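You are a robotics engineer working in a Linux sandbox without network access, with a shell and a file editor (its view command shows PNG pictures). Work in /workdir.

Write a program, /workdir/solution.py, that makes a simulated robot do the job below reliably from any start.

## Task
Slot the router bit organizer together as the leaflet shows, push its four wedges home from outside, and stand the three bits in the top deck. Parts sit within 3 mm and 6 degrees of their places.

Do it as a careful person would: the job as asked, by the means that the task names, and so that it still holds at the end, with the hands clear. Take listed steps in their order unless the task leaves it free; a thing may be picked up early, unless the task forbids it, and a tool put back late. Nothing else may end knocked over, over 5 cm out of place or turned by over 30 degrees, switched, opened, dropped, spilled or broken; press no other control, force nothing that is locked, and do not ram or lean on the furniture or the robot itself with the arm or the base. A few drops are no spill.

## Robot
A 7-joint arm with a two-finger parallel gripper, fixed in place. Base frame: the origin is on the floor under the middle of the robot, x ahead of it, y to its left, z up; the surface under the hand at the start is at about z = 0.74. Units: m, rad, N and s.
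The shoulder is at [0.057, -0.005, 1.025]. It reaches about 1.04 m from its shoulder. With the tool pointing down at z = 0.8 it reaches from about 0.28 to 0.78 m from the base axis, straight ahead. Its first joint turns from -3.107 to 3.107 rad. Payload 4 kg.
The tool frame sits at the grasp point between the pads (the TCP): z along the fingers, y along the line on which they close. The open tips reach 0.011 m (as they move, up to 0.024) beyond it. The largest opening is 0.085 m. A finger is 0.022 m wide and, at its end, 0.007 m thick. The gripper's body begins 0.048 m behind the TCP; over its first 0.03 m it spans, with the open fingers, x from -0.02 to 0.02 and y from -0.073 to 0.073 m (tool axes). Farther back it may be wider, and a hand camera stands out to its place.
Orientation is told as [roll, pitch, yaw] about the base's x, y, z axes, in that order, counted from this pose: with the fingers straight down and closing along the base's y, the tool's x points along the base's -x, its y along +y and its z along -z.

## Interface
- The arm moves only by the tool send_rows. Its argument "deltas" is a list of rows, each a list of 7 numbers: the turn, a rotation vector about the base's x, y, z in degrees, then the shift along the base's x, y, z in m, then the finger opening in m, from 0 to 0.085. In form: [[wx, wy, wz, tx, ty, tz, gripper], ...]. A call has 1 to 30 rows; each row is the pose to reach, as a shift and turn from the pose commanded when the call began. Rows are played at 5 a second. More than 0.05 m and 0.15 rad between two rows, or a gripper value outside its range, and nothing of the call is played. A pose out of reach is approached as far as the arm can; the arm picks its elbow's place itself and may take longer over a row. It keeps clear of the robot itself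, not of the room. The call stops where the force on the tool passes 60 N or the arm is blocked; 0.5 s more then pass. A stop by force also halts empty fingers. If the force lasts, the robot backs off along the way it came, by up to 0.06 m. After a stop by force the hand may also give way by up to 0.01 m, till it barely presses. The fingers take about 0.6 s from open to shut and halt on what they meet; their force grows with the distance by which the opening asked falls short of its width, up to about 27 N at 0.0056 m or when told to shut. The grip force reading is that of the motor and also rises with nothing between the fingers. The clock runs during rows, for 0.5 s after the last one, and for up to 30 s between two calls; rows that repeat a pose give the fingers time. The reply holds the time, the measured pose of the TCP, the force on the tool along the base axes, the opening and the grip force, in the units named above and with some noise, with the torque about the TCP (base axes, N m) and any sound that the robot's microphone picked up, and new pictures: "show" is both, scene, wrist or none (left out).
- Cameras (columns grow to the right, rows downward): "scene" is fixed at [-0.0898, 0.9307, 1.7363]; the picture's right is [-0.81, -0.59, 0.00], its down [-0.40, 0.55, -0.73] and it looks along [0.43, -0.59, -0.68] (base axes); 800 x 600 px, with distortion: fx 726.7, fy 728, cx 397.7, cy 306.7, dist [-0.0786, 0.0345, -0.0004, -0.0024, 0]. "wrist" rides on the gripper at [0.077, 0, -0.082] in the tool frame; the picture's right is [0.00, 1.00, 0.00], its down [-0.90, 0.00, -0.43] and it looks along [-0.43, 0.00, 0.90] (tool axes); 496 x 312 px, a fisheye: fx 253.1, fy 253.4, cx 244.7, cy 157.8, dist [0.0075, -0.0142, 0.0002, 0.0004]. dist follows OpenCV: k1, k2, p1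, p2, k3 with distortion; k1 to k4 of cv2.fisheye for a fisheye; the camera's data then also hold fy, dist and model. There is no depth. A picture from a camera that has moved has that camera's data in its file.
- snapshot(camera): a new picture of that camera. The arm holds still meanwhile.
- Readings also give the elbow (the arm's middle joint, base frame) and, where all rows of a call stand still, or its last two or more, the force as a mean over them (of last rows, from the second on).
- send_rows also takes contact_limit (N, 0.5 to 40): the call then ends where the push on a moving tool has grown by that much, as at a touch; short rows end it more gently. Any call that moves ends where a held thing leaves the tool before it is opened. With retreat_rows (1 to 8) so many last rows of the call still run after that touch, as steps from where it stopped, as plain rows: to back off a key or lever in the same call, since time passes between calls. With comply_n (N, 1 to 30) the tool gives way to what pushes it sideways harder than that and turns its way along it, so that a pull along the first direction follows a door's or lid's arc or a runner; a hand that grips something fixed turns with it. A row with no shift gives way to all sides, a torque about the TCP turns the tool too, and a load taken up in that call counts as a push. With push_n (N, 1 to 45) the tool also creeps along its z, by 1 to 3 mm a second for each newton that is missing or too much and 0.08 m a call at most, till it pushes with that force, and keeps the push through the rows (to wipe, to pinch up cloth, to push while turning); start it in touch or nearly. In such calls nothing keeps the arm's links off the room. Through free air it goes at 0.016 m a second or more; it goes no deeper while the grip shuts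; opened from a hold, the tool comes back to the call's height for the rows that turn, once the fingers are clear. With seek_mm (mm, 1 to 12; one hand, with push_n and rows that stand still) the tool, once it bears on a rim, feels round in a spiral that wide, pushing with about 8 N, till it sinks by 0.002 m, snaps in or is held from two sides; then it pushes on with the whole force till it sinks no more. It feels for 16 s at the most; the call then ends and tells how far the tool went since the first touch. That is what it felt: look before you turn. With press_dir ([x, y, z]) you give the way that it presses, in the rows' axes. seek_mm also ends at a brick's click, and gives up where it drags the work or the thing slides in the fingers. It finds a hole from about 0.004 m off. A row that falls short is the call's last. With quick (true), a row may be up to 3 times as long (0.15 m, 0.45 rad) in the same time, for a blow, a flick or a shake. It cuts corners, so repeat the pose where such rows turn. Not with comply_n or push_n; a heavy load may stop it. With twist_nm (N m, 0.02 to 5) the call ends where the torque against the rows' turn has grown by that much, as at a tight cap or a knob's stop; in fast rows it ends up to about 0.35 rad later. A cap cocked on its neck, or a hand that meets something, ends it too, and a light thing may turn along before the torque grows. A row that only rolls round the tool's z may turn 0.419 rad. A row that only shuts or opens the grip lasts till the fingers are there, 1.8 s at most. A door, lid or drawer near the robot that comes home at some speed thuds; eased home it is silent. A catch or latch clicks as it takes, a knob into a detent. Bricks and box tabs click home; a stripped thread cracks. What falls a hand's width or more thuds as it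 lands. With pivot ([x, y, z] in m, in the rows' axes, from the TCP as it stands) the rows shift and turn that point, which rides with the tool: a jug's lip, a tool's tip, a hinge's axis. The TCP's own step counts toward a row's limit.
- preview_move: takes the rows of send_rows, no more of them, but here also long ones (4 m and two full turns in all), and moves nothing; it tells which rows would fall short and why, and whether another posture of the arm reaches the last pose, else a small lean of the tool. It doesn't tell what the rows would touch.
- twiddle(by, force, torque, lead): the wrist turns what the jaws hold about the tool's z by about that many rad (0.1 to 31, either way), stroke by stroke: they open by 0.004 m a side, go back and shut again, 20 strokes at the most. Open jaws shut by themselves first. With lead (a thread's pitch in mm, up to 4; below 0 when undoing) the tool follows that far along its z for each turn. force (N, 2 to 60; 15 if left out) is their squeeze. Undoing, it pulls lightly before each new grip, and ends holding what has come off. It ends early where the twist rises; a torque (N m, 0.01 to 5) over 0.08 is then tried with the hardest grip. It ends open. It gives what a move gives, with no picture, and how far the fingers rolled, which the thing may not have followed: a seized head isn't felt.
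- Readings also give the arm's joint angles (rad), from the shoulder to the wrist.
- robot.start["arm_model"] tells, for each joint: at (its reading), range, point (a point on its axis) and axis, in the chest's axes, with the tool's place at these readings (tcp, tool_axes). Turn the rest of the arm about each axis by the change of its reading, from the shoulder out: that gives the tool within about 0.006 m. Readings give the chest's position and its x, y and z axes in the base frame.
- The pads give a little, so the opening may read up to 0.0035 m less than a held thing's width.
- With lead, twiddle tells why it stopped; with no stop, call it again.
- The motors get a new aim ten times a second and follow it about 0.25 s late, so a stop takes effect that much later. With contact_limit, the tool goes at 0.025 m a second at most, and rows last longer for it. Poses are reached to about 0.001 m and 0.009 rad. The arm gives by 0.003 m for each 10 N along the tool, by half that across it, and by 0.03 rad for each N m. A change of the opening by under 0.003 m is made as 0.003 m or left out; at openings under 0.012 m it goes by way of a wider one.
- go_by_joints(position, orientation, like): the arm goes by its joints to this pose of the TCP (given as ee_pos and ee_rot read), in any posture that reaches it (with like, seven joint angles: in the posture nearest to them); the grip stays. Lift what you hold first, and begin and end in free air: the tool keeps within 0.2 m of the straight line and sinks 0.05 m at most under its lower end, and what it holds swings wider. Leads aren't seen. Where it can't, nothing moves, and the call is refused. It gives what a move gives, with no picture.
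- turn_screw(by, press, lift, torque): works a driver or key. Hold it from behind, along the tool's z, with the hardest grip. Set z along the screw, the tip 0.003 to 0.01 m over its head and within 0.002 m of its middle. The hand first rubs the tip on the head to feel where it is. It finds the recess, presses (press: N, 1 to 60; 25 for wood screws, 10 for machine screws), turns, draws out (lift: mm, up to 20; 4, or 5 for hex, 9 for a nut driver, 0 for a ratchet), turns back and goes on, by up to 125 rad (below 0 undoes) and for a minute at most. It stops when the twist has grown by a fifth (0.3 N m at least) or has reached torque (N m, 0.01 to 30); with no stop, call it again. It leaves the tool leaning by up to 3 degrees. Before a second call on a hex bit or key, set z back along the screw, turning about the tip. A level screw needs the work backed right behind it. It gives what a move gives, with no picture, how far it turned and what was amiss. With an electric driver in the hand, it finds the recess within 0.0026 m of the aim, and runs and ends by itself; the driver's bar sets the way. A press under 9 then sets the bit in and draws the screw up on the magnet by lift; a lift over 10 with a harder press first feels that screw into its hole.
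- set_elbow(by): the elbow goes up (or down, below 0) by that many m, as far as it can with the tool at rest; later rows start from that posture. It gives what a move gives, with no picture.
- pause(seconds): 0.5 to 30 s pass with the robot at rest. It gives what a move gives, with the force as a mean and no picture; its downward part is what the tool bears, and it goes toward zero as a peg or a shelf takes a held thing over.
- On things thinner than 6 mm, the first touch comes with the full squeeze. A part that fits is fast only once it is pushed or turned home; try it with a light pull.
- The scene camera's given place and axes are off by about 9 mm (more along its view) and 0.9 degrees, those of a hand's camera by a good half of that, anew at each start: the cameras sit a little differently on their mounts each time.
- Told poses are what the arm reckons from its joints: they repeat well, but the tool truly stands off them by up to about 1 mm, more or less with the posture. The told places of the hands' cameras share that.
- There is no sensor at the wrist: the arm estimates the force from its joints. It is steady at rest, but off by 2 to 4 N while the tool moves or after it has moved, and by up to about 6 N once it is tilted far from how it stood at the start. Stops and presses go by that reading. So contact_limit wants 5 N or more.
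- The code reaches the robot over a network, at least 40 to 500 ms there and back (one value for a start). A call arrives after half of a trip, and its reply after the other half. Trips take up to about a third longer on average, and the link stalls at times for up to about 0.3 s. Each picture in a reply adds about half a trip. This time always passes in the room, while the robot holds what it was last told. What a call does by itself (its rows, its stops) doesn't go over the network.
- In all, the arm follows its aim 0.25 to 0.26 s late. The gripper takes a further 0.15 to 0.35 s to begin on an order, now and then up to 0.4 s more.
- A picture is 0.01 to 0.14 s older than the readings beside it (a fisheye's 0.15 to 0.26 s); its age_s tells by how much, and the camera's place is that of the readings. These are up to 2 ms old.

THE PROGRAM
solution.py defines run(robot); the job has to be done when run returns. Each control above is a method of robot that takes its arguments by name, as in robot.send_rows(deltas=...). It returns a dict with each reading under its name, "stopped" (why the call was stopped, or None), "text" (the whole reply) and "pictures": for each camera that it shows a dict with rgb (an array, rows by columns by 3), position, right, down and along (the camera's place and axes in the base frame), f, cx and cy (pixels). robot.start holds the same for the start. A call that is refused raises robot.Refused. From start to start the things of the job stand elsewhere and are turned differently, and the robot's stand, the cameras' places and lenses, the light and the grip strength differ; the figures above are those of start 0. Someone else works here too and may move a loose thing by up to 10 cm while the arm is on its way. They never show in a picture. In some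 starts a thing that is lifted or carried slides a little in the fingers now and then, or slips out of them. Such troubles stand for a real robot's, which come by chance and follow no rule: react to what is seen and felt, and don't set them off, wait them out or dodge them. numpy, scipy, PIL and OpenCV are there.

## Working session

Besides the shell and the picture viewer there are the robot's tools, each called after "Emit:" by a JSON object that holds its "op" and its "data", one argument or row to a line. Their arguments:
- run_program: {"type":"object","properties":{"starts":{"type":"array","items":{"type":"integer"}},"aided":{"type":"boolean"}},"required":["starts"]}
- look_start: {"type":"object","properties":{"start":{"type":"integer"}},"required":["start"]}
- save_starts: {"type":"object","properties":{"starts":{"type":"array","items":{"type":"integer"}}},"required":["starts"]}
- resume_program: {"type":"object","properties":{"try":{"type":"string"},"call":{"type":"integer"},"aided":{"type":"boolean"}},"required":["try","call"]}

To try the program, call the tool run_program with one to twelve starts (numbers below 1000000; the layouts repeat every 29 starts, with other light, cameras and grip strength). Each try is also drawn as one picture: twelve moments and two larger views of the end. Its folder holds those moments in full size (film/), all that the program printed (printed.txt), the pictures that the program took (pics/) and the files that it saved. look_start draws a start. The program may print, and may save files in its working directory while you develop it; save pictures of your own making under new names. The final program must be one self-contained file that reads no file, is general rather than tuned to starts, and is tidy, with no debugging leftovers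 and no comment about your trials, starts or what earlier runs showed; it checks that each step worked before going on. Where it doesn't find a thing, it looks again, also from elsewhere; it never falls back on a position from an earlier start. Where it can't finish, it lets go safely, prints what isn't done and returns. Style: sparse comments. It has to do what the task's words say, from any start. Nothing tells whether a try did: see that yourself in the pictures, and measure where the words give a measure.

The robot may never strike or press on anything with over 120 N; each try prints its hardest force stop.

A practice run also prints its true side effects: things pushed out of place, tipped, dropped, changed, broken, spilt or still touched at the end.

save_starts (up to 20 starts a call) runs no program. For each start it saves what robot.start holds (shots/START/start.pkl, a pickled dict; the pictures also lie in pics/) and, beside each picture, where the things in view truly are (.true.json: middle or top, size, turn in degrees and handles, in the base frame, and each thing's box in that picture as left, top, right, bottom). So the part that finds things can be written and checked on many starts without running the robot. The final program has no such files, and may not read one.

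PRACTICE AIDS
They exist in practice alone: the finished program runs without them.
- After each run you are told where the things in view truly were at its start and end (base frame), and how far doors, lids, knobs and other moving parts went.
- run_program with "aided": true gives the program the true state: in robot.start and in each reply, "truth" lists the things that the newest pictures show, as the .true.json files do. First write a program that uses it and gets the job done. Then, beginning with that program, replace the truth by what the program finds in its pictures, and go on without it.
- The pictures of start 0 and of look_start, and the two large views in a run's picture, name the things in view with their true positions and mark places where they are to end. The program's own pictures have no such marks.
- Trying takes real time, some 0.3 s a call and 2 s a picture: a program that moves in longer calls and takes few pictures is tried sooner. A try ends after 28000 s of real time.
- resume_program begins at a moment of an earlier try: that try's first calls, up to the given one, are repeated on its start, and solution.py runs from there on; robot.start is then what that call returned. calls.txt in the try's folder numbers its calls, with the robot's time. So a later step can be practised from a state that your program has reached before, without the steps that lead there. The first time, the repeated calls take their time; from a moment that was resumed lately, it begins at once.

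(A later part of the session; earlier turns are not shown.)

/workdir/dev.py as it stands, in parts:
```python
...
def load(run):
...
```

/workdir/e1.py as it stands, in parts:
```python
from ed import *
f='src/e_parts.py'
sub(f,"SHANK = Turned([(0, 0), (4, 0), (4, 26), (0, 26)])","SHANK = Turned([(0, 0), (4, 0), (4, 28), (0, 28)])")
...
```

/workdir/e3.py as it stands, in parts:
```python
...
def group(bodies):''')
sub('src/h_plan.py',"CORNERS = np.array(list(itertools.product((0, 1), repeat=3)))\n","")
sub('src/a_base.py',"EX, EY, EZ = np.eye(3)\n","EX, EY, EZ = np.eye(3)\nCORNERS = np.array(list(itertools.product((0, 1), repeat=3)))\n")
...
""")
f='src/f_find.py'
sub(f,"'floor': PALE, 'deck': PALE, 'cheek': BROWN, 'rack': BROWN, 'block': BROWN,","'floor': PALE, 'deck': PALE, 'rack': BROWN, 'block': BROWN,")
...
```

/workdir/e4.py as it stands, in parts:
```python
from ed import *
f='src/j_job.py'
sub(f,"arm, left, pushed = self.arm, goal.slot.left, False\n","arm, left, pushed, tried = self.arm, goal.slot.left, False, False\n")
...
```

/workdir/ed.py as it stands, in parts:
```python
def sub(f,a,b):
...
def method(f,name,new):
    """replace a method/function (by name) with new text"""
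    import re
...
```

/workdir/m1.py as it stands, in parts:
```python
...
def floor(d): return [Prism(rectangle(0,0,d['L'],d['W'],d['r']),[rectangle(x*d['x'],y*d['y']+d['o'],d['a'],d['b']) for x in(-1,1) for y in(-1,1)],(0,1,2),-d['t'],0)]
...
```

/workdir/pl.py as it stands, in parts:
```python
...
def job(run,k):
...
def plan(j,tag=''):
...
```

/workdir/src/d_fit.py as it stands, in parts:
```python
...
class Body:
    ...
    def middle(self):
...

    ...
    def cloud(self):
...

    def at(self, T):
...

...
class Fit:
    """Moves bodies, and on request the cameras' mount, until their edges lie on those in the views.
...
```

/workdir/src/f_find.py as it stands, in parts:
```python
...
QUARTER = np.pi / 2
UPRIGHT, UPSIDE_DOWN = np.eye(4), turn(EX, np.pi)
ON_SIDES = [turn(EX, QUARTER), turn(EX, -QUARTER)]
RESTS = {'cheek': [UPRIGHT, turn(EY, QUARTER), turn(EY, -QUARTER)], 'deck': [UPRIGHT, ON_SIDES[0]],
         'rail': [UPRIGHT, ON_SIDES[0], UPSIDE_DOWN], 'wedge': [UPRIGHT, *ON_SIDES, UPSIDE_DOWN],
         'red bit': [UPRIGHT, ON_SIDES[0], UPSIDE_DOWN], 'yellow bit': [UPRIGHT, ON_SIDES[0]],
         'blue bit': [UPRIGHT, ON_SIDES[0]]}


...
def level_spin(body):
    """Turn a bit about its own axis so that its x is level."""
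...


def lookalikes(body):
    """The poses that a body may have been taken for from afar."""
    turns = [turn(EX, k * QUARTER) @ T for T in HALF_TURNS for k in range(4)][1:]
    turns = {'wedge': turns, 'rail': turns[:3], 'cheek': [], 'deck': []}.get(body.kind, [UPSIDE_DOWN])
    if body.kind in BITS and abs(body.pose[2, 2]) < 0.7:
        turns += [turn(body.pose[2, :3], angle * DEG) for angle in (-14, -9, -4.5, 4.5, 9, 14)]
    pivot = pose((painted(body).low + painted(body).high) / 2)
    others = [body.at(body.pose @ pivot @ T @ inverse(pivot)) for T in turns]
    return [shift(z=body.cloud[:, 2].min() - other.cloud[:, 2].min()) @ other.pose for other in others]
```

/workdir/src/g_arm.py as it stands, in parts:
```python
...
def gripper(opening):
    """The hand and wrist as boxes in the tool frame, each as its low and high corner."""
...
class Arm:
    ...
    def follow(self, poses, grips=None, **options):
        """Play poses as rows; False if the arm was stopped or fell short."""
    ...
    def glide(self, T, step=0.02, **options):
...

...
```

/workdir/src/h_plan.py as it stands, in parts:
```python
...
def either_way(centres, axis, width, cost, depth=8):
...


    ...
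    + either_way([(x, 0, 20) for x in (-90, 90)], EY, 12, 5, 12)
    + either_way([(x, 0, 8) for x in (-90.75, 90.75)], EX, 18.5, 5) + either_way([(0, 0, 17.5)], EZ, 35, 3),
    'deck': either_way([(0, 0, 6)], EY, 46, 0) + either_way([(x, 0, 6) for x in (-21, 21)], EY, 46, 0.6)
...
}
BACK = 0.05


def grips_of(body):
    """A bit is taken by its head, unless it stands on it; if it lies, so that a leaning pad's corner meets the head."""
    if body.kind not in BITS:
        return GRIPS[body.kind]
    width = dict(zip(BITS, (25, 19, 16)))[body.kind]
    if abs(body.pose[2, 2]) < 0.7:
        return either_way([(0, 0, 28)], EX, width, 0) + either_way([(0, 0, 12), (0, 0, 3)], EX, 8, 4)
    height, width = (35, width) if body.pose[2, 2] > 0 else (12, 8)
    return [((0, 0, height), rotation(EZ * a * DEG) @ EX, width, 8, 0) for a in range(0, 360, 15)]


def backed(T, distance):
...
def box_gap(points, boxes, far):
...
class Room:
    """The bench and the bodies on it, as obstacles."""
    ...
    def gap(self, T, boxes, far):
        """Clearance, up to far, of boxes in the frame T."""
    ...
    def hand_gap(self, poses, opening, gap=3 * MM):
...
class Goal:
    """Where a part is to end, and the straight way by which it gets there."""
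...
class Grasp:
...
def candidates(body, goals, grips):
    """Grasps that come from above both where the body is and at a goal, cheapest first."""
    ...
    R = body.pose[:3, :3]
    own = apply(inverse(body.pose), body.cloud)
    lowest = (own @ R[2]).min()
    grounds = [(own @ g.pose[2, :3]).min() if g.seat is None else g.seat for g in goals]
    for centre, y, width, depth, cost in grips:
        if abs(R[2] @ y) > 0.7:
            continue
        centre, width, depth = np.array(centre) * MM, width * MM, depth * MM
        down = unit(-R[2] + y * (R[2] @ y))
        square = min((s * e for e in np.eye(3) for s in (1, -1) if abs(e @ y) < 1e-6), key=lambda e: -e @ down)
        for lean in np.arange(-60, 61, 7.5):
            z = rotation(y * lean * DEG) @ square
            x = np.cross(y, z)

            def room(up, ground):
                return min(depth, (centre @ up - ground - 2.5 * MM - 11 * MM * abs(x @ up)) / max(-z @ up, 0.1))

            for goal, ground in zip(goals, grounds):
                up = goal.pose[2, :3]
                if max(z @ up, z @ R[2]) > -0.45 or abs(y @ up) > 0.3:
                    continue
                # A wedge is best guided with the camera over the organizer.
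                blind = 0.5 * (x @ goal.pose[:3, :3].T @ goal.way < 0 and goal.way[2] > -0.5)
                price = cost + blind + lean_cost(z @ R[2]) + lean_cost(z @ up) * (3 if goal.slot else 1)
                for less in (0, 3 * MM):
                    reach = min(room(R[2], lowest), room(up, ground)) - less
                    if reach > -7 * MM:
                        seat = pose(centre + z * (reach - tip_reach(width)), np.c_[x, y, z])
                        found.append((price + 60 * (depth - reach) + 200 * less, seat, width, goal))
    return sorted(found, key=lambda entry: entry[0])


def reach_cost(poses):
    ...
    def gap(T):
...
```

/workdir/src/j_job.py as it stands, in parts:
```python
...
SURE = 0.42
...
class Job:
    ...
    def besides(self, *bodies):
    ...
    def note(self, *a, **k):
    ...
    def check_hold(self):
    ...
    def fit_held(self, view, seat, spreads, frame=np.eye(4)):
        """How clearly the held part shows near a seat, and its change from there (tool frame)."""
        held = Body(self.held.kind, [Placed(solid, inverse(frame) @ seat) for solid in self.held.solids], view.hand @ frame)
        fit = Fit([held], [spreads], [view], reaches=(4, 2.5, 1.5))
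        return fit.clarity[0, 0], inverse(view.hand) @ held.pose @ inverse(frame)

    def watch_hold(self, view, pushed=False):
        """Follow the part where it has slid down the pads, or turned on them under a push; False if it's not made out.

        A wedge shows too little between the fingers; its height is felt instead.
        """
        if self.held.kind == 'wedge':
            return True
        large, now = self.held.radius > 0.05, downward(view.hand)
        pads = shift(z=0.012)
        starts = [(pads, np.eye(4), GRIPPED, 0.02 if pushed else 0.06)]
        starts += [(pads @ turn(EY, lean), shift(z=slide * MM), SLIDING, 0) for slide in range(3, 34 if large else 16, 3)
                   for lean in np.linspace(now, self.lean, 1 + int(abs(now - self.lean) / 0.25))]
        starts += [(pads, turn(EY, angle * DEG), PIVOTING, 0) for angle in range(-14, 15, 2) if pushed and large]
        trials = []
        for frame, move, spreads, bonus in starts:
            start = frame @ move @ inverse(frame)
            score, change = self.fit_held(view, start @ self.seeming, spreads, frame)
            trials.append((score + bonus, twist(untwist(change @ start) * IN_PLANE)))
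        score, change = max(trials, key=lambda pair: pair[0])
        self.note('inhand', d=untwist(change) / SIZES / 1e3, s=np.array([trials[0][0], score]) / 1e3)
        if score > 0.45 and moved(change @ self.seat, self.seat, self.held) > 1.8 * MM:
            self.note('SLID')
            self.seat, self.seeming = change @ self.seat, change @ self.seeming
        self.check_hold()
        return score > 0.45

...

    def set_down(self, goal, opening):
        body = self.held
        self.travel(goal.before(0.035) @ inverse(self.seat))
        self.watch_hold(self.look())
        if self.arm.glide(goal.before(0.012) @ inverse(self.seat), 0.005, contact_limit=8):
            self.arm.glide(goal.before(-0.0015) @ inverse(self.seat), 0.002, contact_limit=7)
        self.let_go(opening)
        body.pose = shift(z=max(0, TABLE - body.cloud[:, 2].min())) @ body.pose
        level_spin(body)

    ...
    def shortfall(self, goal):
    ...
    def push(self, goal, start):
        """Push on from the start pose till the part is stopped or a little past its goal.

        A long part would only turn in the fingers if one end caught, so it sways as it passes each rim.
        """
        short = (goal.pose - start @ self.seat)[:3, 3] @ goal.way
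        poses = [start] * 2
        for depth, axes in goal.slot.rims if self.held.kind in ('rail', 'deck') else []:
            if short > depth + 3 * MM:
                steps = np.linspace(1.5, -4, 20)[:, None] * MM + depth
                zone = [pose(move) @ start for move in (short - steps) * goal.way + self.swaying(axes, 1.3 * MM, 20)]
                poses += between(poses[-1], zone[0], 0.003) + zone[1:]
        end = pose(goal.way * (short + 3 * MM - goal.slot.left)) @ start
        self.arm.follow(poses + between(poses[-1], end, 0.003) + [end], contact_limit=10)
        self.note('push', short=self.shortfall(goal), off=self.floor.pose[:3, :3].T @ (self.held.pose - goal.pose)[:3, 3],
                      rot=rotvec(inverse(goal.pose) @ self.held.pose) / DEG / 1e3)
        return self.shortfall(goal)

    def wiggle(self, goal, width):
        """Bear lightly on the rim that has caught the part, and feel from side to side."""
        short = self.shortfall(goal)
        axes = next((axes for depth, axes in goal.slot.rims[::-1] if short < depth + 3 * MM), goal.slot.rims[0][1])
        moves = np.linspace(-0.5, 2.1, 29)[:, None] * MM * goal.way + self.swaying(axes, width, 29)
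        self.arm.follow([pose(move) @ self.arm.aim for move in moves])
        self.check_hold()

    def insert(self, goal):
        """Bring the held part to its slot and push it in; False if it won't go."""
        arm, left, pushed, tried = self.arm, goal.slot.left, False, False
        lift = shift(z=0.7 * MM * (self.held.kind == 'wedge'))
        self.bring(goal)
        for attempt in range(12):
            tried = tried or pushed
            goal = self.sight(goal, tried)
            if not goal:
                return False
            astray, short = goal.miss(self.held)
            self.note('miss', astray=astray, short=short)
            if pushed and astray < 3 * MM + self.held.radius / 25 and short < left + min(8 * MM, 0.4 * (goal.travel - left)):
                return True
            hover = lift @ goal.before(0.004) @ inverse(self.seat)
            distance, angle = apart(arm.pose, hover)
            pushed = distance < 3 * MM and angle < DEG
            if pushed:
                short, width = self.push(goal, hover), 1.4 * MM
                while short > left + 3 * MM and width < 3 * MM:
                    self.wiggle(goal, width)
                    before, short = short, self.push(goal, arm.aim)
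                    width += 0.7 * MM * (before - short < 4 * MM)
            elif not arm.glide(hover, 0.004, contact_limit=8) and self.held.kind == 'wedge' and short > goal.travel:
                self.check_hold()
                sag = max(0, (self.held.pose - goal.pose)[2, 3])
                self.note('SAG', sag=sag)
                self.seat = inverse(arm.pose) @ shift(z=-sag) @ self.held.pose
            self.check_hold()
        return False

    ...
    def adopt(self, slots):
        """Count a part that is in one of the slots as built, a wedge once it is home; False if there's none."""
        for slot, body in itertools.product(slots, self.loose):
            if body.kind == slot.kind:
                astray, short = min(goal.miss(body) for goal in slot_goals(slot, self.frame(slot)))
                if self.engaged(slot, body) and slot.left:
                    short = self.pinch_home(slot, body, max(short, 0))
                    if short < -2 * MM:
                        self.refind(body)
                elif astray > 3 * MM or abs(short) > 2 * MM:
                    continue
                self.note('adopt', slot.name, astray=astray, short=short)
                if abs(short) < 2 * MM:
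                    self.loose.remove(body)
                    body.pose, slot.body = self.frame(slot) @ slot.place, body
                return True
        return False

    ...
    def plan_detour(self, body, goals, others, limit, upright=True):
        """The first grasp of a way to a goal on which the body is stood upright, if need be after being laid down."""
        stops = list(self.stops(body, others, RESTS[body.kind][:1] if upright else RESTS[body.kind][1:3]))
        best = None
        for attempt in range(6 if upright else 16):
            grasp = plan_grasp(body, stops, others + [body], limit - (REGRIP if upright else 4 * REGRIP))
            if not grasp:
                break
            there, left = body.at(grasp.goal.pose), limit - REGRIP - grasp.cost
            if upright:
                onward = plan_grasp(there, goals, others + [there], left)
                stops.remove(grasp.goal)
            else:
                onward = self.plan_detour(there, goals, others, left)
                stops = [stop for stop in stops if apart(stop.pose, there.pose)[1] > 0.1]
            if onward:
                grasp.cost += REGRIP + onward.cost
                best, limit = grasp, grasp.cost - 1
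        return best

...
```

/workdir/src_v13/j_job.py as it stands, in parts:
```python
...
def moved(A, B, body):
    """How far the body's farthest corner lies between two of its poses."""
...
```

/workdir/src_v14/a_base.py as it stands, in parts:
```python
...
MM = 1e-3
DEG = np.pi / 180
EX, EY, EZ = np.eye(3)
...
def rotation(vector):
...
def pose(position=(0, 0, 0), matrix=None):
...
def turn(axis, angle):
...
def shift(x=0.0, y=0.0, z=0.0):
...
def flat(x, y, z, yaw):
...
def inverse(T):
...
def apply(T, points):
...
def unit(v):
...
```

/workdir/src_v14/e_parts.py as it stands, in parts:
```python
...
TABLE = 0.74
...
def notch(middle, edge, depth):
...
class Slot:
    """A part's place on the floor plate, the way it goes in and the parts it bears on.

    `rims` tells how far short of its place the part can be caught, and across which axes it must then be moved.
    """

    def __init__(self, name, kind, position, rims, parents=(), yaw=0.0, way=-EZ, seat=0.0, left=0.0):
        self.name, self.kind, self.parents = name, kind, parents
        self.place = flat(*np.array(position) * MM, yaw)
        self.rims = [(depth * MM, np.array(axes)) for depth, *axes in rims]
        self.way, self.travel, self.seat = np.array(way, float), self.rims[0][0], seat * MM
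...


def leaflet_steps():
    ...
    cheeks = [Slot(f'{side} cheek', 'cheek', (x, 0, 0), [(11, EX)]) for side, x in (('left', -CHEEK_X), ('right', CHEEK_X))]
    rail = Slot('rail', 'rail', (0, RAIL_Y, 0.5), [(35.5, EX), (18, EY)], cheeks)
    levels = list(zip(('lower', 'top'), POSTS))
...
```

```bash
cd /workdir && python - <<'EOF'
from ed import *
H='src/h_plan.py'
sub(H,"        return either_way([(0, 0, 28)], EX, width, 0) + either_way([(0, 0, 12), (0, 0, 3)], EX, 8, 4)\n",
"""        return [grip for roll in range(-32, 33, 8) for height, across, cost in ((28, width, 0), (14, 8, 2), (3, 8, 4))
                for grip in either_way([(0, 0, height)], rotation(EZ * roll * DEG) @ EX, across, cost + abs(roll) / 8)]
""")
sub(H,"+ either_way([(x, 0, 8) for x in (-90.75, 90.75)], EX, 18.5, 5) + either_way([(0, 0, 17.5)], EZ, 35, 3),",
"+ either_way([(x, 0, z) for x in (-90.75, 90.75) for z in (3, -2.5, -5.5)], EX, 18.5, 5)\n    + either_way([(x, 0, 17.5) for x in (-40, 0, 40)], EZ, 35, 1),")
sub(H,"""                return min(depth, (centre @ up - ground - 2.5 * MM - 11 * MM * abs(x @ up)) / max(-z @ up, 0.1))
""","""                corner = 11 * MM * abs(x @ up) + max(2.5 * MM, 1.2 * MM + (width / 2 + 0.011) * abs(y @ up))
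                return min(depth, (centre @ up - ground - corner) / max(-z @ up, 0.1))
""")
sub(H,"abs(y @ up) > 0.3:","abs(y @ up) > (0.3 if up[2] > 0.5 else 0.55):")
sub(H,"if reach > -7 * MM:","if reach + 11 * MM * abs(x @ R[2]) > 1.2 * MM and reach > -7 * MM:")
F='src/f_find.py'
sub(F,"""RESTS = {'cheek': [UPRIGHT, turn(EY, QUARTER), turn(EY, -QUARTER)], 'deck': [UPRIGHT, ON_SIDES[0]],
         'rail': [UPRIGHT, ON_SIDES[0], UPSIDE_DOWN], 'wedge': [UPRIGHT, *ON_SIDES, UPSIDE_DOWN],
         'red bit': [UPRIGHT, ON_SIDES[0], UPSIDE_DOWN], 'yellow bit': [UPRIGHT, ON_SIDES[0]],
         'blue bit': [UPRIGHT, ON_SIDES[0]]}
""","""RESTS = {'deck': [UPRIGHT, ON_SIDES[0]], 'rail': [UPRIGHT, ON_SIDES[0], UPSIDE_DOWN],
         'wedge': [UPRIGHT, *ON_SIDES, UPSIDE_DOWN, turn(EY, QUARTER), turn(EY, 209 * DEG)],
         'red bit': [UPRIGHT, ON_SIDES[0], UPSIDE_DOWN], 'yellow bit': [UPRIGHT, ON_SIDES[0]],
         'blue bit': [UPRIGHT, ON_SIDES[0]]}
""")
sub(F,"    turns = {'wedge': turns, 'rail'","    pitches = [turn(EY, angle * DEG) for angle in (-29, -18, 18, 29) if body.pose[2, 2] < 0.5]\n    turns = {'wedge': turns + pitches, 'rail'")
sub(H,"BACK = 0.05\n","""# How a part may be laid down between two grips; a wedge settles on its head's end from a slant.
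LAYINGS = {'cheek': [turn(EY, QUARTER), turn(EY, -QUARTER)],
           'wedge': [*ON_SIDES, turn(EY, QUARTER), turn(EY, 108 * DEG)]}
BACK = 0.05
""")
J='src/j_job.py'
sub(J,"RESTS[body.kind][:1] if upright else RESTS[body.kind][1:3]))","[UPRIGHT] if upright else LAYINGS.get(body.kind, ON_SIDES[:1])))\n        stops += self.rack_stops(body, others) if upright and body.kind == 'rail' else []")
sub(J,"    def set_down(self",'''    def rack_stops(self, body, others):
        """Goals that stand the rail across the empty rack, where a finger has room below its notch."""
        box = np.array([[body.low, body.high]])
        return [Goal(T, seat=-14 * MM) for rack in others if rack.kind == 'rack' and rack.pose[2, 2] > 0.9
                for y, yaw in itertools.product((-0.06, 0, 0.06), np.arange(8) * np.pi / 4)
                for T in [rack.pose @ flat(0, y, 14 * MM, yaw)] if abs(np.sin(yaw)) < 0.9
                and Room([other for other in others if other is not rack]).gap(T, box, 0.01) > 0.006]

    def set_down(self''')
sub(J,"range(3, 34 if large else 16, 3)","range(3, 49 if large else 16, 3)")
sub(J,"fit = Fit([held], [spreads], [view], reaches=(4, 2.5, 1.5))","fit = Fit([held], [spreads], [view], self.built, reaches=(4, 2.5, 1.5))")
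sub(J,"if score > 0.45 and moved(","if score > SURE and moved(")
sub(J,"return score > 0.45","return score > SURE")
sub(J,'''            elif not arm.glide(hover, 0.004, contact_limit=8) and self.held.kind == 'wedge' and short > goal.travel:
                self.check_hold()
                sag = max(0, (self.held.pose - goal.pose)[2, 3])
                self.note('SAG', sag=sag)
                self.seat = inverse(arm.pose) @ shift(z=-sag) @ self.held.pose
''','''            else:
                arm.glide(hover, 0.004, contact_limit=8)
                sag = self.shortfall(Goal(goal.pose))
                if self.held.kind == 'wedge' and self.shortfall(goal) > goal.travel and 2 * MM < sag < 12 * MM:
                    self.note('SAG', sag=sag)
                    self.seat = inverse(arm.pose) @ shift(z=-sag) @ self.held.pose
''')
sub(J,"for attempt in range(12):\n            tried","for attempt in range(10):\n            tried")
method(J,'swaying','''
    def swaying(self, poses, axes, width):
        """The poses with a swing or a spiral added, across the floor plate's axes, that ends in the middle."""
        count, R = len(poses), self.floor.pose[:3, :3]
        phase = np.arange(1, count + 1)[:, None] * np.pi / 3 + [0, QUARTER][:len(axes)]
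        size = width * np.minimum(np.linspace(0.5, 1.2, count), np.arange(count)[::-1] / 2)[:, None]
        return [pose(T[:3, 3] + R @ [x, y, 0], rotation(EZ * yaw) @ T[:3, :3])
                for T, (x, y, yaw) in zip(poses, size * np.sin(phase) @ axes)]
''')
sub(J,"zone = [pose(move) @ start for move in (short - steps) * goal.way + self.swaying(axes, 1.3 * MM, 20)]","zone = self.swaying([pose(move) @ start for move in (short - steps) * goal.way], axes, 1.3 * MM)")
sub(J,'''        moves = np.linspace(-0.5, 2.1, 29)[:, None] * MM * goal.way + self.swaying(axes, width, 29)
        self.arm.follow([pose(move) @ self.arm.aim for move in moves])
''','''        poses = [pose(depth * MM * goal.way) @ self.arm.aim for depth in np.linspace(-0.5, 2.1, 29)]
        self.arm.follow(self.swaying(poses, axes, width))
''')
sub(J,"elif astray > 3 * MM or abs(short) > 2 * MM:","elif max(astray, abs(short)) > 3 * MM:")
sub(J,"if abs(short) < 2 * MM:","if abs(short) < (2 if slot.left else 3) * MM:")
E='src/e_parts.py'
sub(E,"[(35.5, EX), (18, EY)]","[(35.5, EX), (18, EY, 11 * EZ)]")
sub(E,"and across which axes it must then be moved.","and how it must then be swayed (x, y, yaw).")
EOF
for s in 15 17 19 23; do grep FILL runs/015_start$s/log.txt | tail -1 | cut -d' ' -f5; done
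```

```text
5
34
18
24
```

```bash
cd /workdir && python pl.py 015_start15:5 015_start17:34 015_start19:18 015_start23:24 2>&1 | cut -c1-250
```

```text
015_start15:5 rail c15.2 l35/52 o23 [0.23 0.55 1.  ] 4s | rail c0.1 l0/0 o30 slot 0s
015_start17:34 yell c19.7 l33/34 o23 [0.6  0.33 0.  ] 6s | yell c9.3 l45/45 o37 [0.63 0.23 1.  ] 1s | yell c0.2 l0/0 o37 slot 1s
015_start19:18 wedg c20.3 l53/38 o30 [0.58 0.29 0.  ] 4s | wedg c10.5 l45/45 o30 [0.62 0.22 1.  ] 0s | wedg c0.6 l0/0 o30 slot 0s
015_start23:24 FAIL 2s
```

```bash
cd /workdir && python rv.py 015_start23 "[126,127,128]" 3 1.05; python - <<'EOF'
from pl import *
j=job('015_start23',24); b=j.loose[-1]; print(b.pose.round(3))
stops=list(j.stops(b,j.besides(b),ON_SIDES[:1]))[:1]
C=candidates(b,stops,grips_of(b)); print(len(C))
n=0
for price,seat,width,goal in C:
    T=b.pose@seat; poses=[backed(T,d) for d in (0,.012,.027,BACK)]
    rc=reach_cost([T,poses[3],shift(z=.025)@T])
    if rc<10 and n<12:
        n+=1; print('%.1f %.1f'%(price,rc),T[:3,2].round(2),T[:3,0].round(2),width,[round(Room([o]).hand_gap(poses,width+.0044)*1e3,1) for o in (b,)],[o.kind for o in j.besides(b) if Room([o]).hand_gap(poses,width+.0044)<=Room([]).hand_gap(poses,width+.0044)-1e-4], round(Room([]).hand_gap(poses,width+.0044)*1e3,1))
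EOF
```

```text
[[ 0.16  0.01  0.99  0.67]
 [ 0.99 -0.   -0.16  0.45]
 [ 0.    1.   -0.01  0.75]
 [ 0.    0.    0.    1.  ]]
324
1.9 0.0 [ 0.37 -0.06 -0.93] [-0.91  0.15 -0.38] 0.019 [np.float64(2.3)] ['leaflet'] 2.6
1.9 0.0 [ 0.37 -0.06 -0.93] [ 0.91 -0.15  0.38] 0.019 [np.float64(2.3)] ['leaflet'] 2.6
2.7 0.0 [ 0.37 -0.06 -0.93] [-0.91  0.15 -0.38] 0.019 [np.float64(2.3)] ['leaflet'] 3.0
2.7 0.0 [ 0.37 -0.06 -0.93] [ 0.91 -0.15  0.38] 0.019 [np.float64(2.3)] ['leaflet'] 3.0
3.2 0.0 [ 0.49 -0.08 -0.87] [-0.86  0.14 -0.49] 0.019 [np.float64(2.3)] ['leaflet'] 2.6
3.2 0.0 [ 0.49 -0.08 -0.87] [ 0.86 -0.14  0.49] 0.019 [np.float64(2.3)] ['leaflet'] 2.6
3.9 0.0 [ 0.37 -0.06 -0.93] [-0.91  0.15 -0.38] 0.008 [np.float64(2.2)] ['leaflet'] 2.5
3.9 0.0 [ 0.37 -0.06 -0.93] [ 0.91 -0.15  0.38] 0.008 [np.float64(2.2)] ['leaflet'] 2.5
4.0 0.0 [ 0.49 -0.08 -0.87] [-0.86  0.14 -0.49] 0.019 [np.float64(2.7)] ['leaflet'] 3.0
4.0 0.0 [ 0.49 -0.08 -0.87] [ 0.86 -0.14  0.49] 0.019 [np.float64(2.7)] ['leaflet'] 3.0
4.5 0.4 [ 0.47 -0.2  -0.86] [-0.87  0.07 -0.49] 0.019 [np.float64(1.4)] ['leaflet'] 1.4
4.5 0.4 [ 0.47 -0.2  -0.86] [ 0.87 -0.07  0.49] 0.019 [np.float64(1.4)] ['leaflet'] 1.4
```

View /workdir/v/a.jpg

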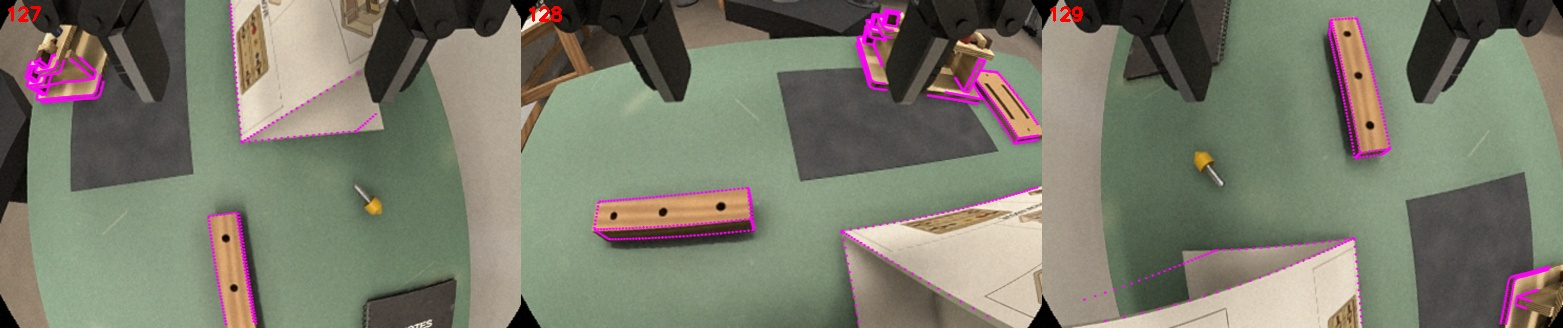

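```bash
cd /workdir && python - <<'EOF'
from pl import *
j=job('015_start23',24); b=j.loose[-1]
stops=list(j.stops(b,j.besides(b),ON_SIDES[:1]))[:1]
C=candidates(b,stops,grips_of(b))
n=0; lf=[o for o in j.scenery if o.kind=='leaflet'][0]; print(apply(lf.pose,[[.21,.054,.264],[.21,-.096,0]]))
for price,seat,width,goal in C:
    T=b.pose@seat; poses=[backed(T,d) for d in (0,.012,.027,BACK)]
    rc=reach_cost([T,poses[3],shift(z=.025)@T])
    if n<14 and T[1,2]>0.02 and T[0,2]>0:
        n+=1; print('%.1f %.1f'%(price,rc),T[:3,2].round(2),T[:3,0].round(1),width,*[round(Room(o).hand_gap(poses,width+.0044,.03)*1e3,1) for o in ([b],[])],round(min(box_gap(apply(inverse(P),lf.cloud),gripper(.03),.05) for P in poses)*1e3))
EOF
```

```text
[[0.64 0.51 1.01]
 [0.52 0.41 0.74]]
4.5 0.0 [ 0.51  0.04 -0.86] [-0.8  0.2 -0.5] 0.019 1.4 1.4 0
4.5 0.0 [ 0.51  0.04 -0.86] [ 0.8 -0.2  0.5] 0.019 1.4 1.4 0
5.3 0.0 [ 0.51  0.04 -0.86] [-0.8  0.2 -0.5] 0.019 3.0 4.0 0
5.3 0.0 [ 0.51  0.04 -0.86] [ 0.8 -0.2  0.5] 0.019 3.0 4.0 0
6.3 0.5 [ 0.53  0.16 -0.84] [-0.8  0.3 -0.5] 0.019 1.5 1.5 0
6.3 0.5 [ 0.53  0.16 -0.84] [ 0.8 -0.3  0.5] 0.019 1.5 1.5 0
6.5 0.0 [ 0.51  0.04 -0.86] [-0.8  0.2 -0.5] 0.008 1.3 1.3 0
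6.5 0.0 [ 0.51  0.04 -0.86] [ 0.8 -0.2  0.5] 0.008 1.3 1.3 0
7.2 0.0 [ 0.51  0.04 -0.86] [-0.8  0.2 -0.5] 0.008 2.2 3.9 0
7.2 0.0 [ 0.51  0.04 -0.86] [ 0.8 -0.2  0.5] 0.008 2.2 3.9 0
7.9 0.5 [ 0.63  0.12 -0.77] [-0.8  0.3 -0.6] 0.019 1.5 1.5 0
7.9 0.5 [ 0.63  0.12 -0.77] [ 0.8 -0.3  0.6] 0.019 1.5 1.5 0
8.2 0.6 [ 0.53  0.16 -0.84] [-0.8  0.3 -0.5] 0.008 1.4 1.4 0
8.2 0.6 [ 0.53  0.16 -0.84] [ 0.8 -0.3  0.5] 0.008 1.4 1.4 0
```

```bash
cd /workdir && python - <<'EOF'
from ed import *
H='src/h_plan.py'
sub(H,'''        down = unit(-R[2] + y * (R[2] @ y))
        square = min((s * e for e in np.eye(3) for s in (1, -1) if abs(e @ y) < 1e-6), key=lambda e: -e @ down)
''','''        axis = np.eye(3)[np.abs(y).argmin()]
        square = min((s * e for e in (axis, np.cross(y, axis)) for s in (1, -1)), key=lambda e: e @ R[2])
''')
EOF
python pl.py 015_start23:24 015_start17:34 015_start25:20 2>&1 | cut -c1-250
cat > pl2.py <<'EOF'
from pl import *
# random drops: plan only
rng=np.random.default_rng(int(sys.argv[1])); runs=sorted(glob.glob('runs/01[45]_*'))
for it in range(int(sys.argv[2])):
    run=runs[rng.integers(len(runs))][5:]; S=pickle.load(open(f'runs/{run}/dev.pkl','rb'))['states']; k=rng.integers(len(S)); j=job(run,k)
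    todo=[s for s in ([x for x in st if not x.body] for st in j.steps) if s]
    if not todo: continue
    bs=[b for b in j.loose if b.kind==todo[0][0].kind]
    if not bs: continue
    b=bs[0]; rests=RESTS.get(b.kind,[UPRIGHT]+LAYINGS['cheek']); r=rng.integers(1,len(rests))
    if b.kind=='deck': r=0
    for tr in range(200):
        t=rng.uniform()**2; xy=b.middle[:2]*(1-t)+j.floor.pose[:2,3]*t+rng.normal(0,.04,2); c=b.at(turn(EZ,rng.uniform(0,6.3))@rests[r]); c.pose=pose(np.r_[xy-c.middle[:2],TABLE-c.cloud[:,2].min()])@c.pose
        if cKDTree(np.vstack([o.cloud for o in j.besides(b)])).query(c.cloud)[0].min()>.004: break
    b.pose=c.pose; level_spin(b); j.fallen=b
    plan(j,'%s:%d r%d R%.2f'%(run[4:],k,r,np.hypot(*xy)))
EOF
(timeout 280 python pl2.py 1 40 > o1.txt &  timeout 280 python pl2.py 2 40 > o2.txt; wait); cat o1.txt o2.txt | wc -l; grep -h FAIL o1.txt o2.txt | cut -c1-200; cat o1.txt o2.txt | awk -F'|' '{print NF}' | sort | uniq -c
```

```text
015_start23:24 yell c17.5 l17/18 o23 [0.47 0.19 0.  ] 10s | yell c9.9 l30/60 o37 [0.58 0.02 1.  ] 1s | yell c0.2 l0/0 o37 slot 1s
015_start17:34 yell c19.2 l26/27 o23 [ 0.66 -0.05  0.  ] 9s | yell c9.3 l45/45 o37 [0.65 0.08 1.  ] 1s | yell c0.2 l0/0 o37 slot 1s
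015_start25:20 yell c0.2 l1/0 o37 slot 0s
80
start10:23 r1 R0.74 FAIL 4s
start25:5 r2 R0.52 FAIL 1s
start12:19 r4 R0.68 FAIL 1s
start19:10 r0 R0.47 FAIL 2s
start23:18 r5 R0.59 FAIL 1s
start15:9 r0 R0.53 FAIL 2s
start15:9 r0 R0.58 FAIL 2s
start21:26 r1 R0.53 FAIL 4s
start14:30 r5 R0.74 FAIL 1s
start17:21 r5 R0.65 FAIL 1s
start23:2 r1 R0.60 FAIL 1s
start22:4 r2 R0.69 FAIL 1s
     34 1
     24 2
     22 3
```

```bash
cd /workdir && ls && wc -l src/*.py && cat pl2.py && cat pl.py
```

```text
build.py
cal0.npy
cal0.py
cal0b.npy
cb.py
cb0.pkl
cb1.pkl
colours.pkl
cr.py
crops.py
dev.py
dims.py
dims2.py
dr.py
dr2.py
e1.py
e2.py
e3.py
e4.py
ed.py
ev.py
ex2.py
ex3.py
ex4.py
geo.py
hb.py
hb2.py
held.py
hook.py
k0.py
lg.sh
log.txt
m1.py
maps.py
mont.py
o1.txt
o2.txt
p1.py
p2.py
p3.py
p4.py
p5.py
p6.py
pics
pl.py
pl2.py
r1.py
res.py
runs
rv.py
sg.sh
sheet.py
shots
show.py
solution.py
src
src_v13
src_v14
start0
t1.py
tk.py
tr.py
tw.py
v
zs.py
   75 src/a_base.py
  142 src/b_shapes.py
   72 src/c_camera.py
  203 src/d_fit.py
   79 src/e_parts.py
  216 src/f_find.py
  117 src/f_hunt.py
  141 src/g_arm.py
  239 src/h_plan.py
  702 src/j_job.py
 1986 total
from pl import *
# random drops: plan only
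rng=np.random.default_rng(int(sys.argv[1])); runs=sorted(glob.glob('runs/01[45]_*'))
for it in range(int(sys.argv[2])):
    run=runs[rng.integers(len(runs))][5:]; S=pickle.load(open(f'runs/{run}/dev.pkl','rb'))['states']; k=rng.integers(len(S)); j=job(run,k)
    todo=[s for s in ([x for x in st if not x.body] for st in j.steps) if s]
    if not todo: continue
    bs=[b for b in j.loose if b.kind==todo[0][0].kind]
    if not bs: continue
    b=bs[0]; rests=RESTS.get(b.kind,[UPRIGHT]+LAYINGS['cheek']); r=rng.integers(1,len(rests))
    if b.kind=='deck': r=0
    for tr in range(200):
        t=rng.uniform()**2; xy=b.middle[:2]*(1-t)+j.floor.pose[:2,3]*t+rng.normal(0,.04,2); c=b.at(turn(EZ,rng.uniform(0,6.3))@rests[r]); c.pose=pose(np.r_[xy-c.middle[:2],TABLE-c.cloud[:,2].min()])@c.pose
        if cKDTree(np.vstack([o.cloud for o in j.besides(b)])).query(c.cloud)[0].min()>.004: break
    b.pose=c.pose; level_spin(b); j.fallen=b
    plan(j,'%s:%d r%d R%.2f'%(run[4:],k,r,np.hypot(*xy)))
from dev import *
import re
exec(open('hook.py').read().split('class _Robot')[0].replace("open('log.txt', 'w')","None"))
class R: start=dict(ee_rot=[0,0,0],ee_pos=[.5,0,1],force=[0,0,0],opening=.085,stopped=None,**{'joint angles':[0]*7})
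def job(run,k):
    j=Job(R()); _restore(j,pickle.load(open(f'runs/{run}/dev.pkl','rb'))['states'][k]); return j
def plan(j,tag=''):
    slots=next(s for s in ([x for x in st if not x.body] for st in j.steps) if s); out=[]
    for leg in range(4):
        t=time.time()
        try: b,g=j.choose(slots)
        except Failed as e: out.append('FAIL %.0fs'%(time.time()-t)); break
        T=b.pose@g.seat; U=g.goal.pose@g.seat
        out.append('%s c%.1f l%.0f/%.0f o%.0f %s %.0fs'%(b.kind[:4],g.cost,np.arccos(-T[2,2])/DEG,np.arccos(-U[2,2])/DEG,g.opening*1e3,'slot' if g.goal.slot else (g.goal.pose[[0,1,2],[3,3,2]]).round(2),time.time()-t))
        if g.goal.slot: break
        b.pose=g.goal.pose; level_spin(b); j.fallen=b
    print(tag,' | '.join(out),flush=True)
if __name__=='__main__':
    for a in sys.argv[1:]:
        run,k=a.split(':'); plan(job(run,int(k)),a)
```

```bash
cd /workdir && cat src/h_plan.py
```

```text
# ---------------------------------------------------------------- planning grasps and ways

def either_way(centres, axis, width, cost, depth=8):
    return [(centre, axis * sign, width, depth, cost) for centre in centres for sign in (1, -1)]


# Pad centre, closing axis, width, how far the tips may pass the centre (mm), and a cost.
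GRIPS = {
    'cheek': either_way([(0, 8, 58)], EX, 12, 0, 12) + either_way([(0, -22, 26), (0, 40, 56)], EX, 12, 2, 12)
    + either_way([(0, 31.5, 56)], EY, 60, 1) + either_way([(0, 31, 84), (0, -28.4, 52)], EY, 26, 2)
    + either_way([(0, y, 35) for y in (9, 55)], EZ, 70, 2)
    + either_way([(0, y, -4) for y in (-32, 32)], EY, 24, 4),
    'rail': [((-28, 0, 22), EY, 12, 12, 0), ((28, 0, 22), -EY, 12, 12, 0)]
    + either_way([(x, 0, 22) for x in (-48, 0, 48)], EY, 12, 1.2, 12)
    + either_way([(x, 0, 20) for x in (-90, 90)], EY, 12, 5, 12)
    + either_way([(x, 0, z) for x in (-90.75, 90.75) for z in (3, -2.5, -5.5)], EX, 18.5, 5)
    + either_way([(x, 0, 17.5) for x in (-40, 0, 40)], EZ, 35, 1),
    'deck': either_way([(0, 0, 6)], EY, 46, 0) + either_way([(x, 0, 6) for x in (-21, 21)], EY, 46, 0.6)
    + either_way([(x, 0, 6) for x in (-50, 50)], EY, 46, 3) + either_way([(21, 0, 6)], EZ, 12, 3)
    + either_way([(x, 0, 6) for x in (-92.75, 92.75)], EX, 22.5, 6),
    'wedge': either_way([(17.5, 0, 10)], EY, 12, 0) + either_way([(x, 0, 10) for x in (13, 21)], EY, 12, 0.8)
    + either_way([(13, 0, 14)], EX, 18, 2, 3.5) + either_way([(13, 0, 10)], EZ, 20, 2),
}
# How a part may be laid down between two grips; a wedge settles on its head's end from a slant.
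LAYINGS = {'cheek': [turn(EY, QUARTER), turn(EY, -QUARTER)],
           'wedge': [*ON_SIDES, turn(EY, QUARTER), turn(EY, 108 * DEG)]}
BACK = 0.05


def grips_of(body):
    """A bit is taken by its head, unless it stands on it; if it lies, so that a leaning pad's corner meets the head."""
    if body.kind not in BITS:
        return GRIPS[body.kind]
    width = dict(zip(BITS, (25, 19, 16)))[body.kind]
    if abs(body.pose[2, 2]) < 0.7:
        return [grip for roll in range(-32, 33, 8) for height, across, cost in ((28, width, 0), (14, 8, 2), (3, 8, 4))
                for grip in either_way([(0, 0, height)], rotation(EZ * roll * DEG) @ EX, across, cost + abs(roll) / 8)]
    height, width = (35, width) if body.pose[2, 2] > 0 else (12, 8)
    return [((0, 0, height), rotation(EZ * a * DEG) @ EX, width, 8, 0) for a in range(0, 360, 15)]


def backed(T, distance):
    return T @ shift(z=-distance)


def box_gap(points, boxes, far):
    gap = far
    for low, high in boxes:
        near = points[(points[:, 2] > low[2] - gap) & (points[:, 2] < high[2] + gap)]
        if len(near):
            gap = min(gap, np.sqrt((np.maximum(np.maximum(low - near, near - high), 0) ** 2).sum(1).min()))
    return gap


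class Room:
    """The bench and the bodies on it, as obstacles."""

    def __init__(self, bodies):
        self.clouds = [body.cloud for body in bodies]
        self.bounds = np.array([(cloud.min(0), cloud.max(0)) for cloud in self.clouds]).reshape(-1, 2, 3)

    def gap(self, T, boxes, far):
        """Clearance, up to far, of boxes in the frame T."""
        corners = apply(T, boxes[:, CORNERS, [0, 1, 2]])
        low, high = corners.min(1)[:, None] - far, corners.max(1)[:, None] + far
        near = ((low < self.bounds[:, 1]) & (high > self.bounds[:, 0])).all(-1)
        gap = min(far, corners[..., 2].min() - TABLE)
        for k in np.nonzero(near.any(0))[0]:
            if gap > 0:
                gap = box_gap(apply(inverse(T), self.clouds[k]), boxes[near[:, k]], gap)
        return gap

    def hand_gap(self, poses, opening, gap=3 * MM):
        boxes = gripper(opening)
        for T in poses:
            gap = self.gap(T, boxes, gap) if gap > 0 else gap
        return gap


class Goal:
    """Where a part is to end, and the straight way by which it gets there."""

    def __init__(self, T, way=-EZ, travel=0.0, seat=None, slot=None):
        self.pose, self.way, self.travel, self.seat, self.slot = T, way, travel, seat, slot

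    def before(self, distance):
        return pose(-self.way * (self.travel + distance)) @ self.pose

    def miss(self, body):
        """How far a body is off the way to this goal, and how far short of it."""
        short = (apply(self.pose, (body.low + body.high) / 2) - body.middle) @ self.way
        return moved(self.before(short - self.travel), body.pose, body), short


class Grasp:
    """`seat` is the hand's pose in the part's frame."""

    def __init__(self, seat, width, opening, release, goal, cost):
        self.seat, self.width, self.opening, self.release = seat, width, opening, release
        self.goal, self.cost = goal, cost


def lean_cost(rise):
    return (np.arccos(np.clip(-rise, -1, 1)) / (25 * DEG)) ** 2


def candidates(body, goals, grips):
    """Grasps that come from above both where the body is and at a goal, cheapest first."""
    found = []
    R = body.pose[:3, :3]
    own = apply(inverse(body.pose), body.cloud)
    lowest = (own @ R[2]).min()
    grounds = [(own @ g.pose[2, :3]).min() if g.seat is None else g.seat for g in goals]
    for centre, y, width, depth, cost in grips:
        if abs(R[2] @ y) > 0.7:
            continue
        centre, width, depth = np.array(centre) * MM, width * MM, depth * MM
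        axis = np.eye(3)[np.abs(y).argmin()]
        square = min((s * e for e in (axis, np.cross(y, axis)) for s in (1, -1)), key=lambda e: e @ R[2])
        for lean in np.arange(-60, 61, 7.5):
            z = rotation(y * lean * DEG) @ square
            x = np.cross(y, z)

            def room(up, ground):
                corner = 11 * MM * abs(x @ up) + max(2.5 * MM, 1.2 * MM + (width / 2 + 0.011) * abs(y @ up))
                return min(depth, (centre @ up - ground - corner) / max(-z @ up, 0.1))

            for goal, ground in zip(goals, grounds):
                up = goal.pose[2, :3]
                if max(z @ up, z @ R[2]) > -0.45 or abs(y @ up) > (0.3 if up[2] > 0.5 else 0.55):
                    continue
                # A wedge is best guided with the camera over the organizer.
                blind = 0.5 * (x @ goal.pose[:3, :3].T @ goal.way < 0 and goal.way[2] > -0.5)
                price = cost + blind + lean_cost(z @ R[2]) + lean_cost(z @ up) * (3 if goal.slot else 1)
                for less in (0, 3 * MM):
                    reach = min(room(R[2], lowest), room(up, ground)) - less
                    if reach + 11 * MM * abs(x @ R[2]) > 1.2 * MM and reach > -7 * MM:
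                        seat = pose(centre + z * (reach - tip_reach(width)), np.c_[x, y, z])
                        found.append((price + 60 * (depth - reach) + 200 * less, seat, width, goal))
    return sorted(found, key=lambda entry: entry[0])


def reach_cost(poses):
    margin = min(posture(T)[1] for T in poses)
    return np.inf if margin < 0.05 else 12 * max(0, 0.45 - margin) ** 2


def opening_cost(room, poses, width, plays):
    """The best opening for fingers that come or go along the poses, with its cost."""
    best = np.inf, 0
    for play in plays:
        opening = min(width + 2 * play, OPEN)
        gap = room.hand_gap(poses, opening)
        if gap > 0.8 * MM:
            best = min(best, (max(2.4 * MM / gap - 1, 0) + 0.1 * (plays[0] - play) / MM, opening))
        if gap > 2.0 * MM:
            break
    return best


def plan_grasp(body, goals, bodies, limit=25.0, grips=None):
    """The cheapest grasp that can take the body and bring it to one of the goals, or None."""
    here, there = Room(bodies), Room([other for other in bodies if other is not body])
    best, known = None, {}

    def judge(room, T, width, plays, passed):
        key = room is here, (T + 0.123).round(4).tobytes()
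        if key not in known:
            poses = [backed(T, d) for d in (0, 0.012, 0.027, BACK)] + passed
            cost = reach_cost([T, *poses[3:], shift(z=0.025) @ poses[-1]])
            extra, opening = opening_cost(room, poses, width, np.array(plays) * MM) if cost < limit else (0, 0)
            known[key] = cost + extra, opening, posture(T)[0][6]
        return known[key]

    for price, seat, width, goal in candidates(body, goals, grips or grips_of(body)):
        if price >= limit:
            break
        start = body.pose @ seat
        price += 3 * sum(np.abs(start - missed)[:3].max(0) @ [1, 1, 1, 30] < 0.5 for missed in body.missed)
        taking, opening, roll = judge(here, start, width, (9, 6, 4, 2.2), [start])
        if price + taking < limit:
            passed = [goal.before(d) @ seat for d in (0, 0.015)]
            leaving, release, end_roll = judge(there, goal.pose @ seat, width, (6, 4, 2.2), passed)
            price += taking + leaving + 0.04 * abs(roll - end_roll)
            if price < limit:
                best, limit = Grasp(seat, width, opening, release, goal, price), price
    return best


def slot_goals(slot, frame):
    return [Goal(frame @ slot.place @ S, frame[:3, :3] @ slot.way, slot.travel, slot.seat if S[2, 2] > 0 else None, slot)
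            for S in SYMMETRIES.get(slot.kind, [np.eye(4)])]


def reachable(c):
    """The polar pose, drawn in as far as the arm's reach asks."""
    c = c.copy()
    while c[1] > 0.45 and posture(unpolar(c))[1] < 0.12:
        c[1] -= 0.01
    return c


def routes(a, b):
    yield [a, b]
    for height in (0.86, 0.92, 0.98, 1.06):
        for radius in (None, 0.52):
            ends = [reachable(np.r_[c[:2], max(c[2], height), c[3:]]) for c in (a, b)]
            middle = [np.r_[c[0], min(c[1], radius), c[2], 0, 0, c[5]] for c in ends] if radius else []
            yield [a, ends[0], *middle, ends[1], b]


def plan_route(room, start, roll, end, opening, held=None):
    """Row poses from start to end that keep the hand, and a held (seat, box), clear of the room."""
    boxes, wanted = gripper(opening), 0.03

    def gap(T):
        hand = room.gap(T, boxes, wanted)
        return min(hand, room.gap(T @ held[0], held[1], wanted)) if held else hand

    spares = [(T[:3, 3], gap(T) - MM) for T in (start, end)]
    best = -np.inf, None
    for stops in routes(polar(start, roll), polar(end, posture(end)[0][6])):
        poses = [T for a, b in zip(stops, stops[1:]) for T in sweep(a, b, 0.35)]
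        joints, margins = zip(*map(posture, [start] + poses + [end]))
        score = 0.0
        if min(margins) < min(0.02, margins[0], margins[-1]) or np.abs(np.diff(joints[1:], axis=0)).max(initial=0) > 1:
            score = -0.02
        for T in poses[::-1]:
            if score > best[0]:
                need = min(wanted, *(spare + 0.3 * np.linalg.norm(T[:3, 3] - p) for p, spare in spares))
                free = gap(T)
                score = min(score, free - need - (0.03 if free < min(MM, need) else 0))
        if score > best[0]:
            best = score, stops
        if score > -MM:
            break
    return [T for a, b in zip(best[1], best[1][1:]) for T in sweep(a, b)]
```

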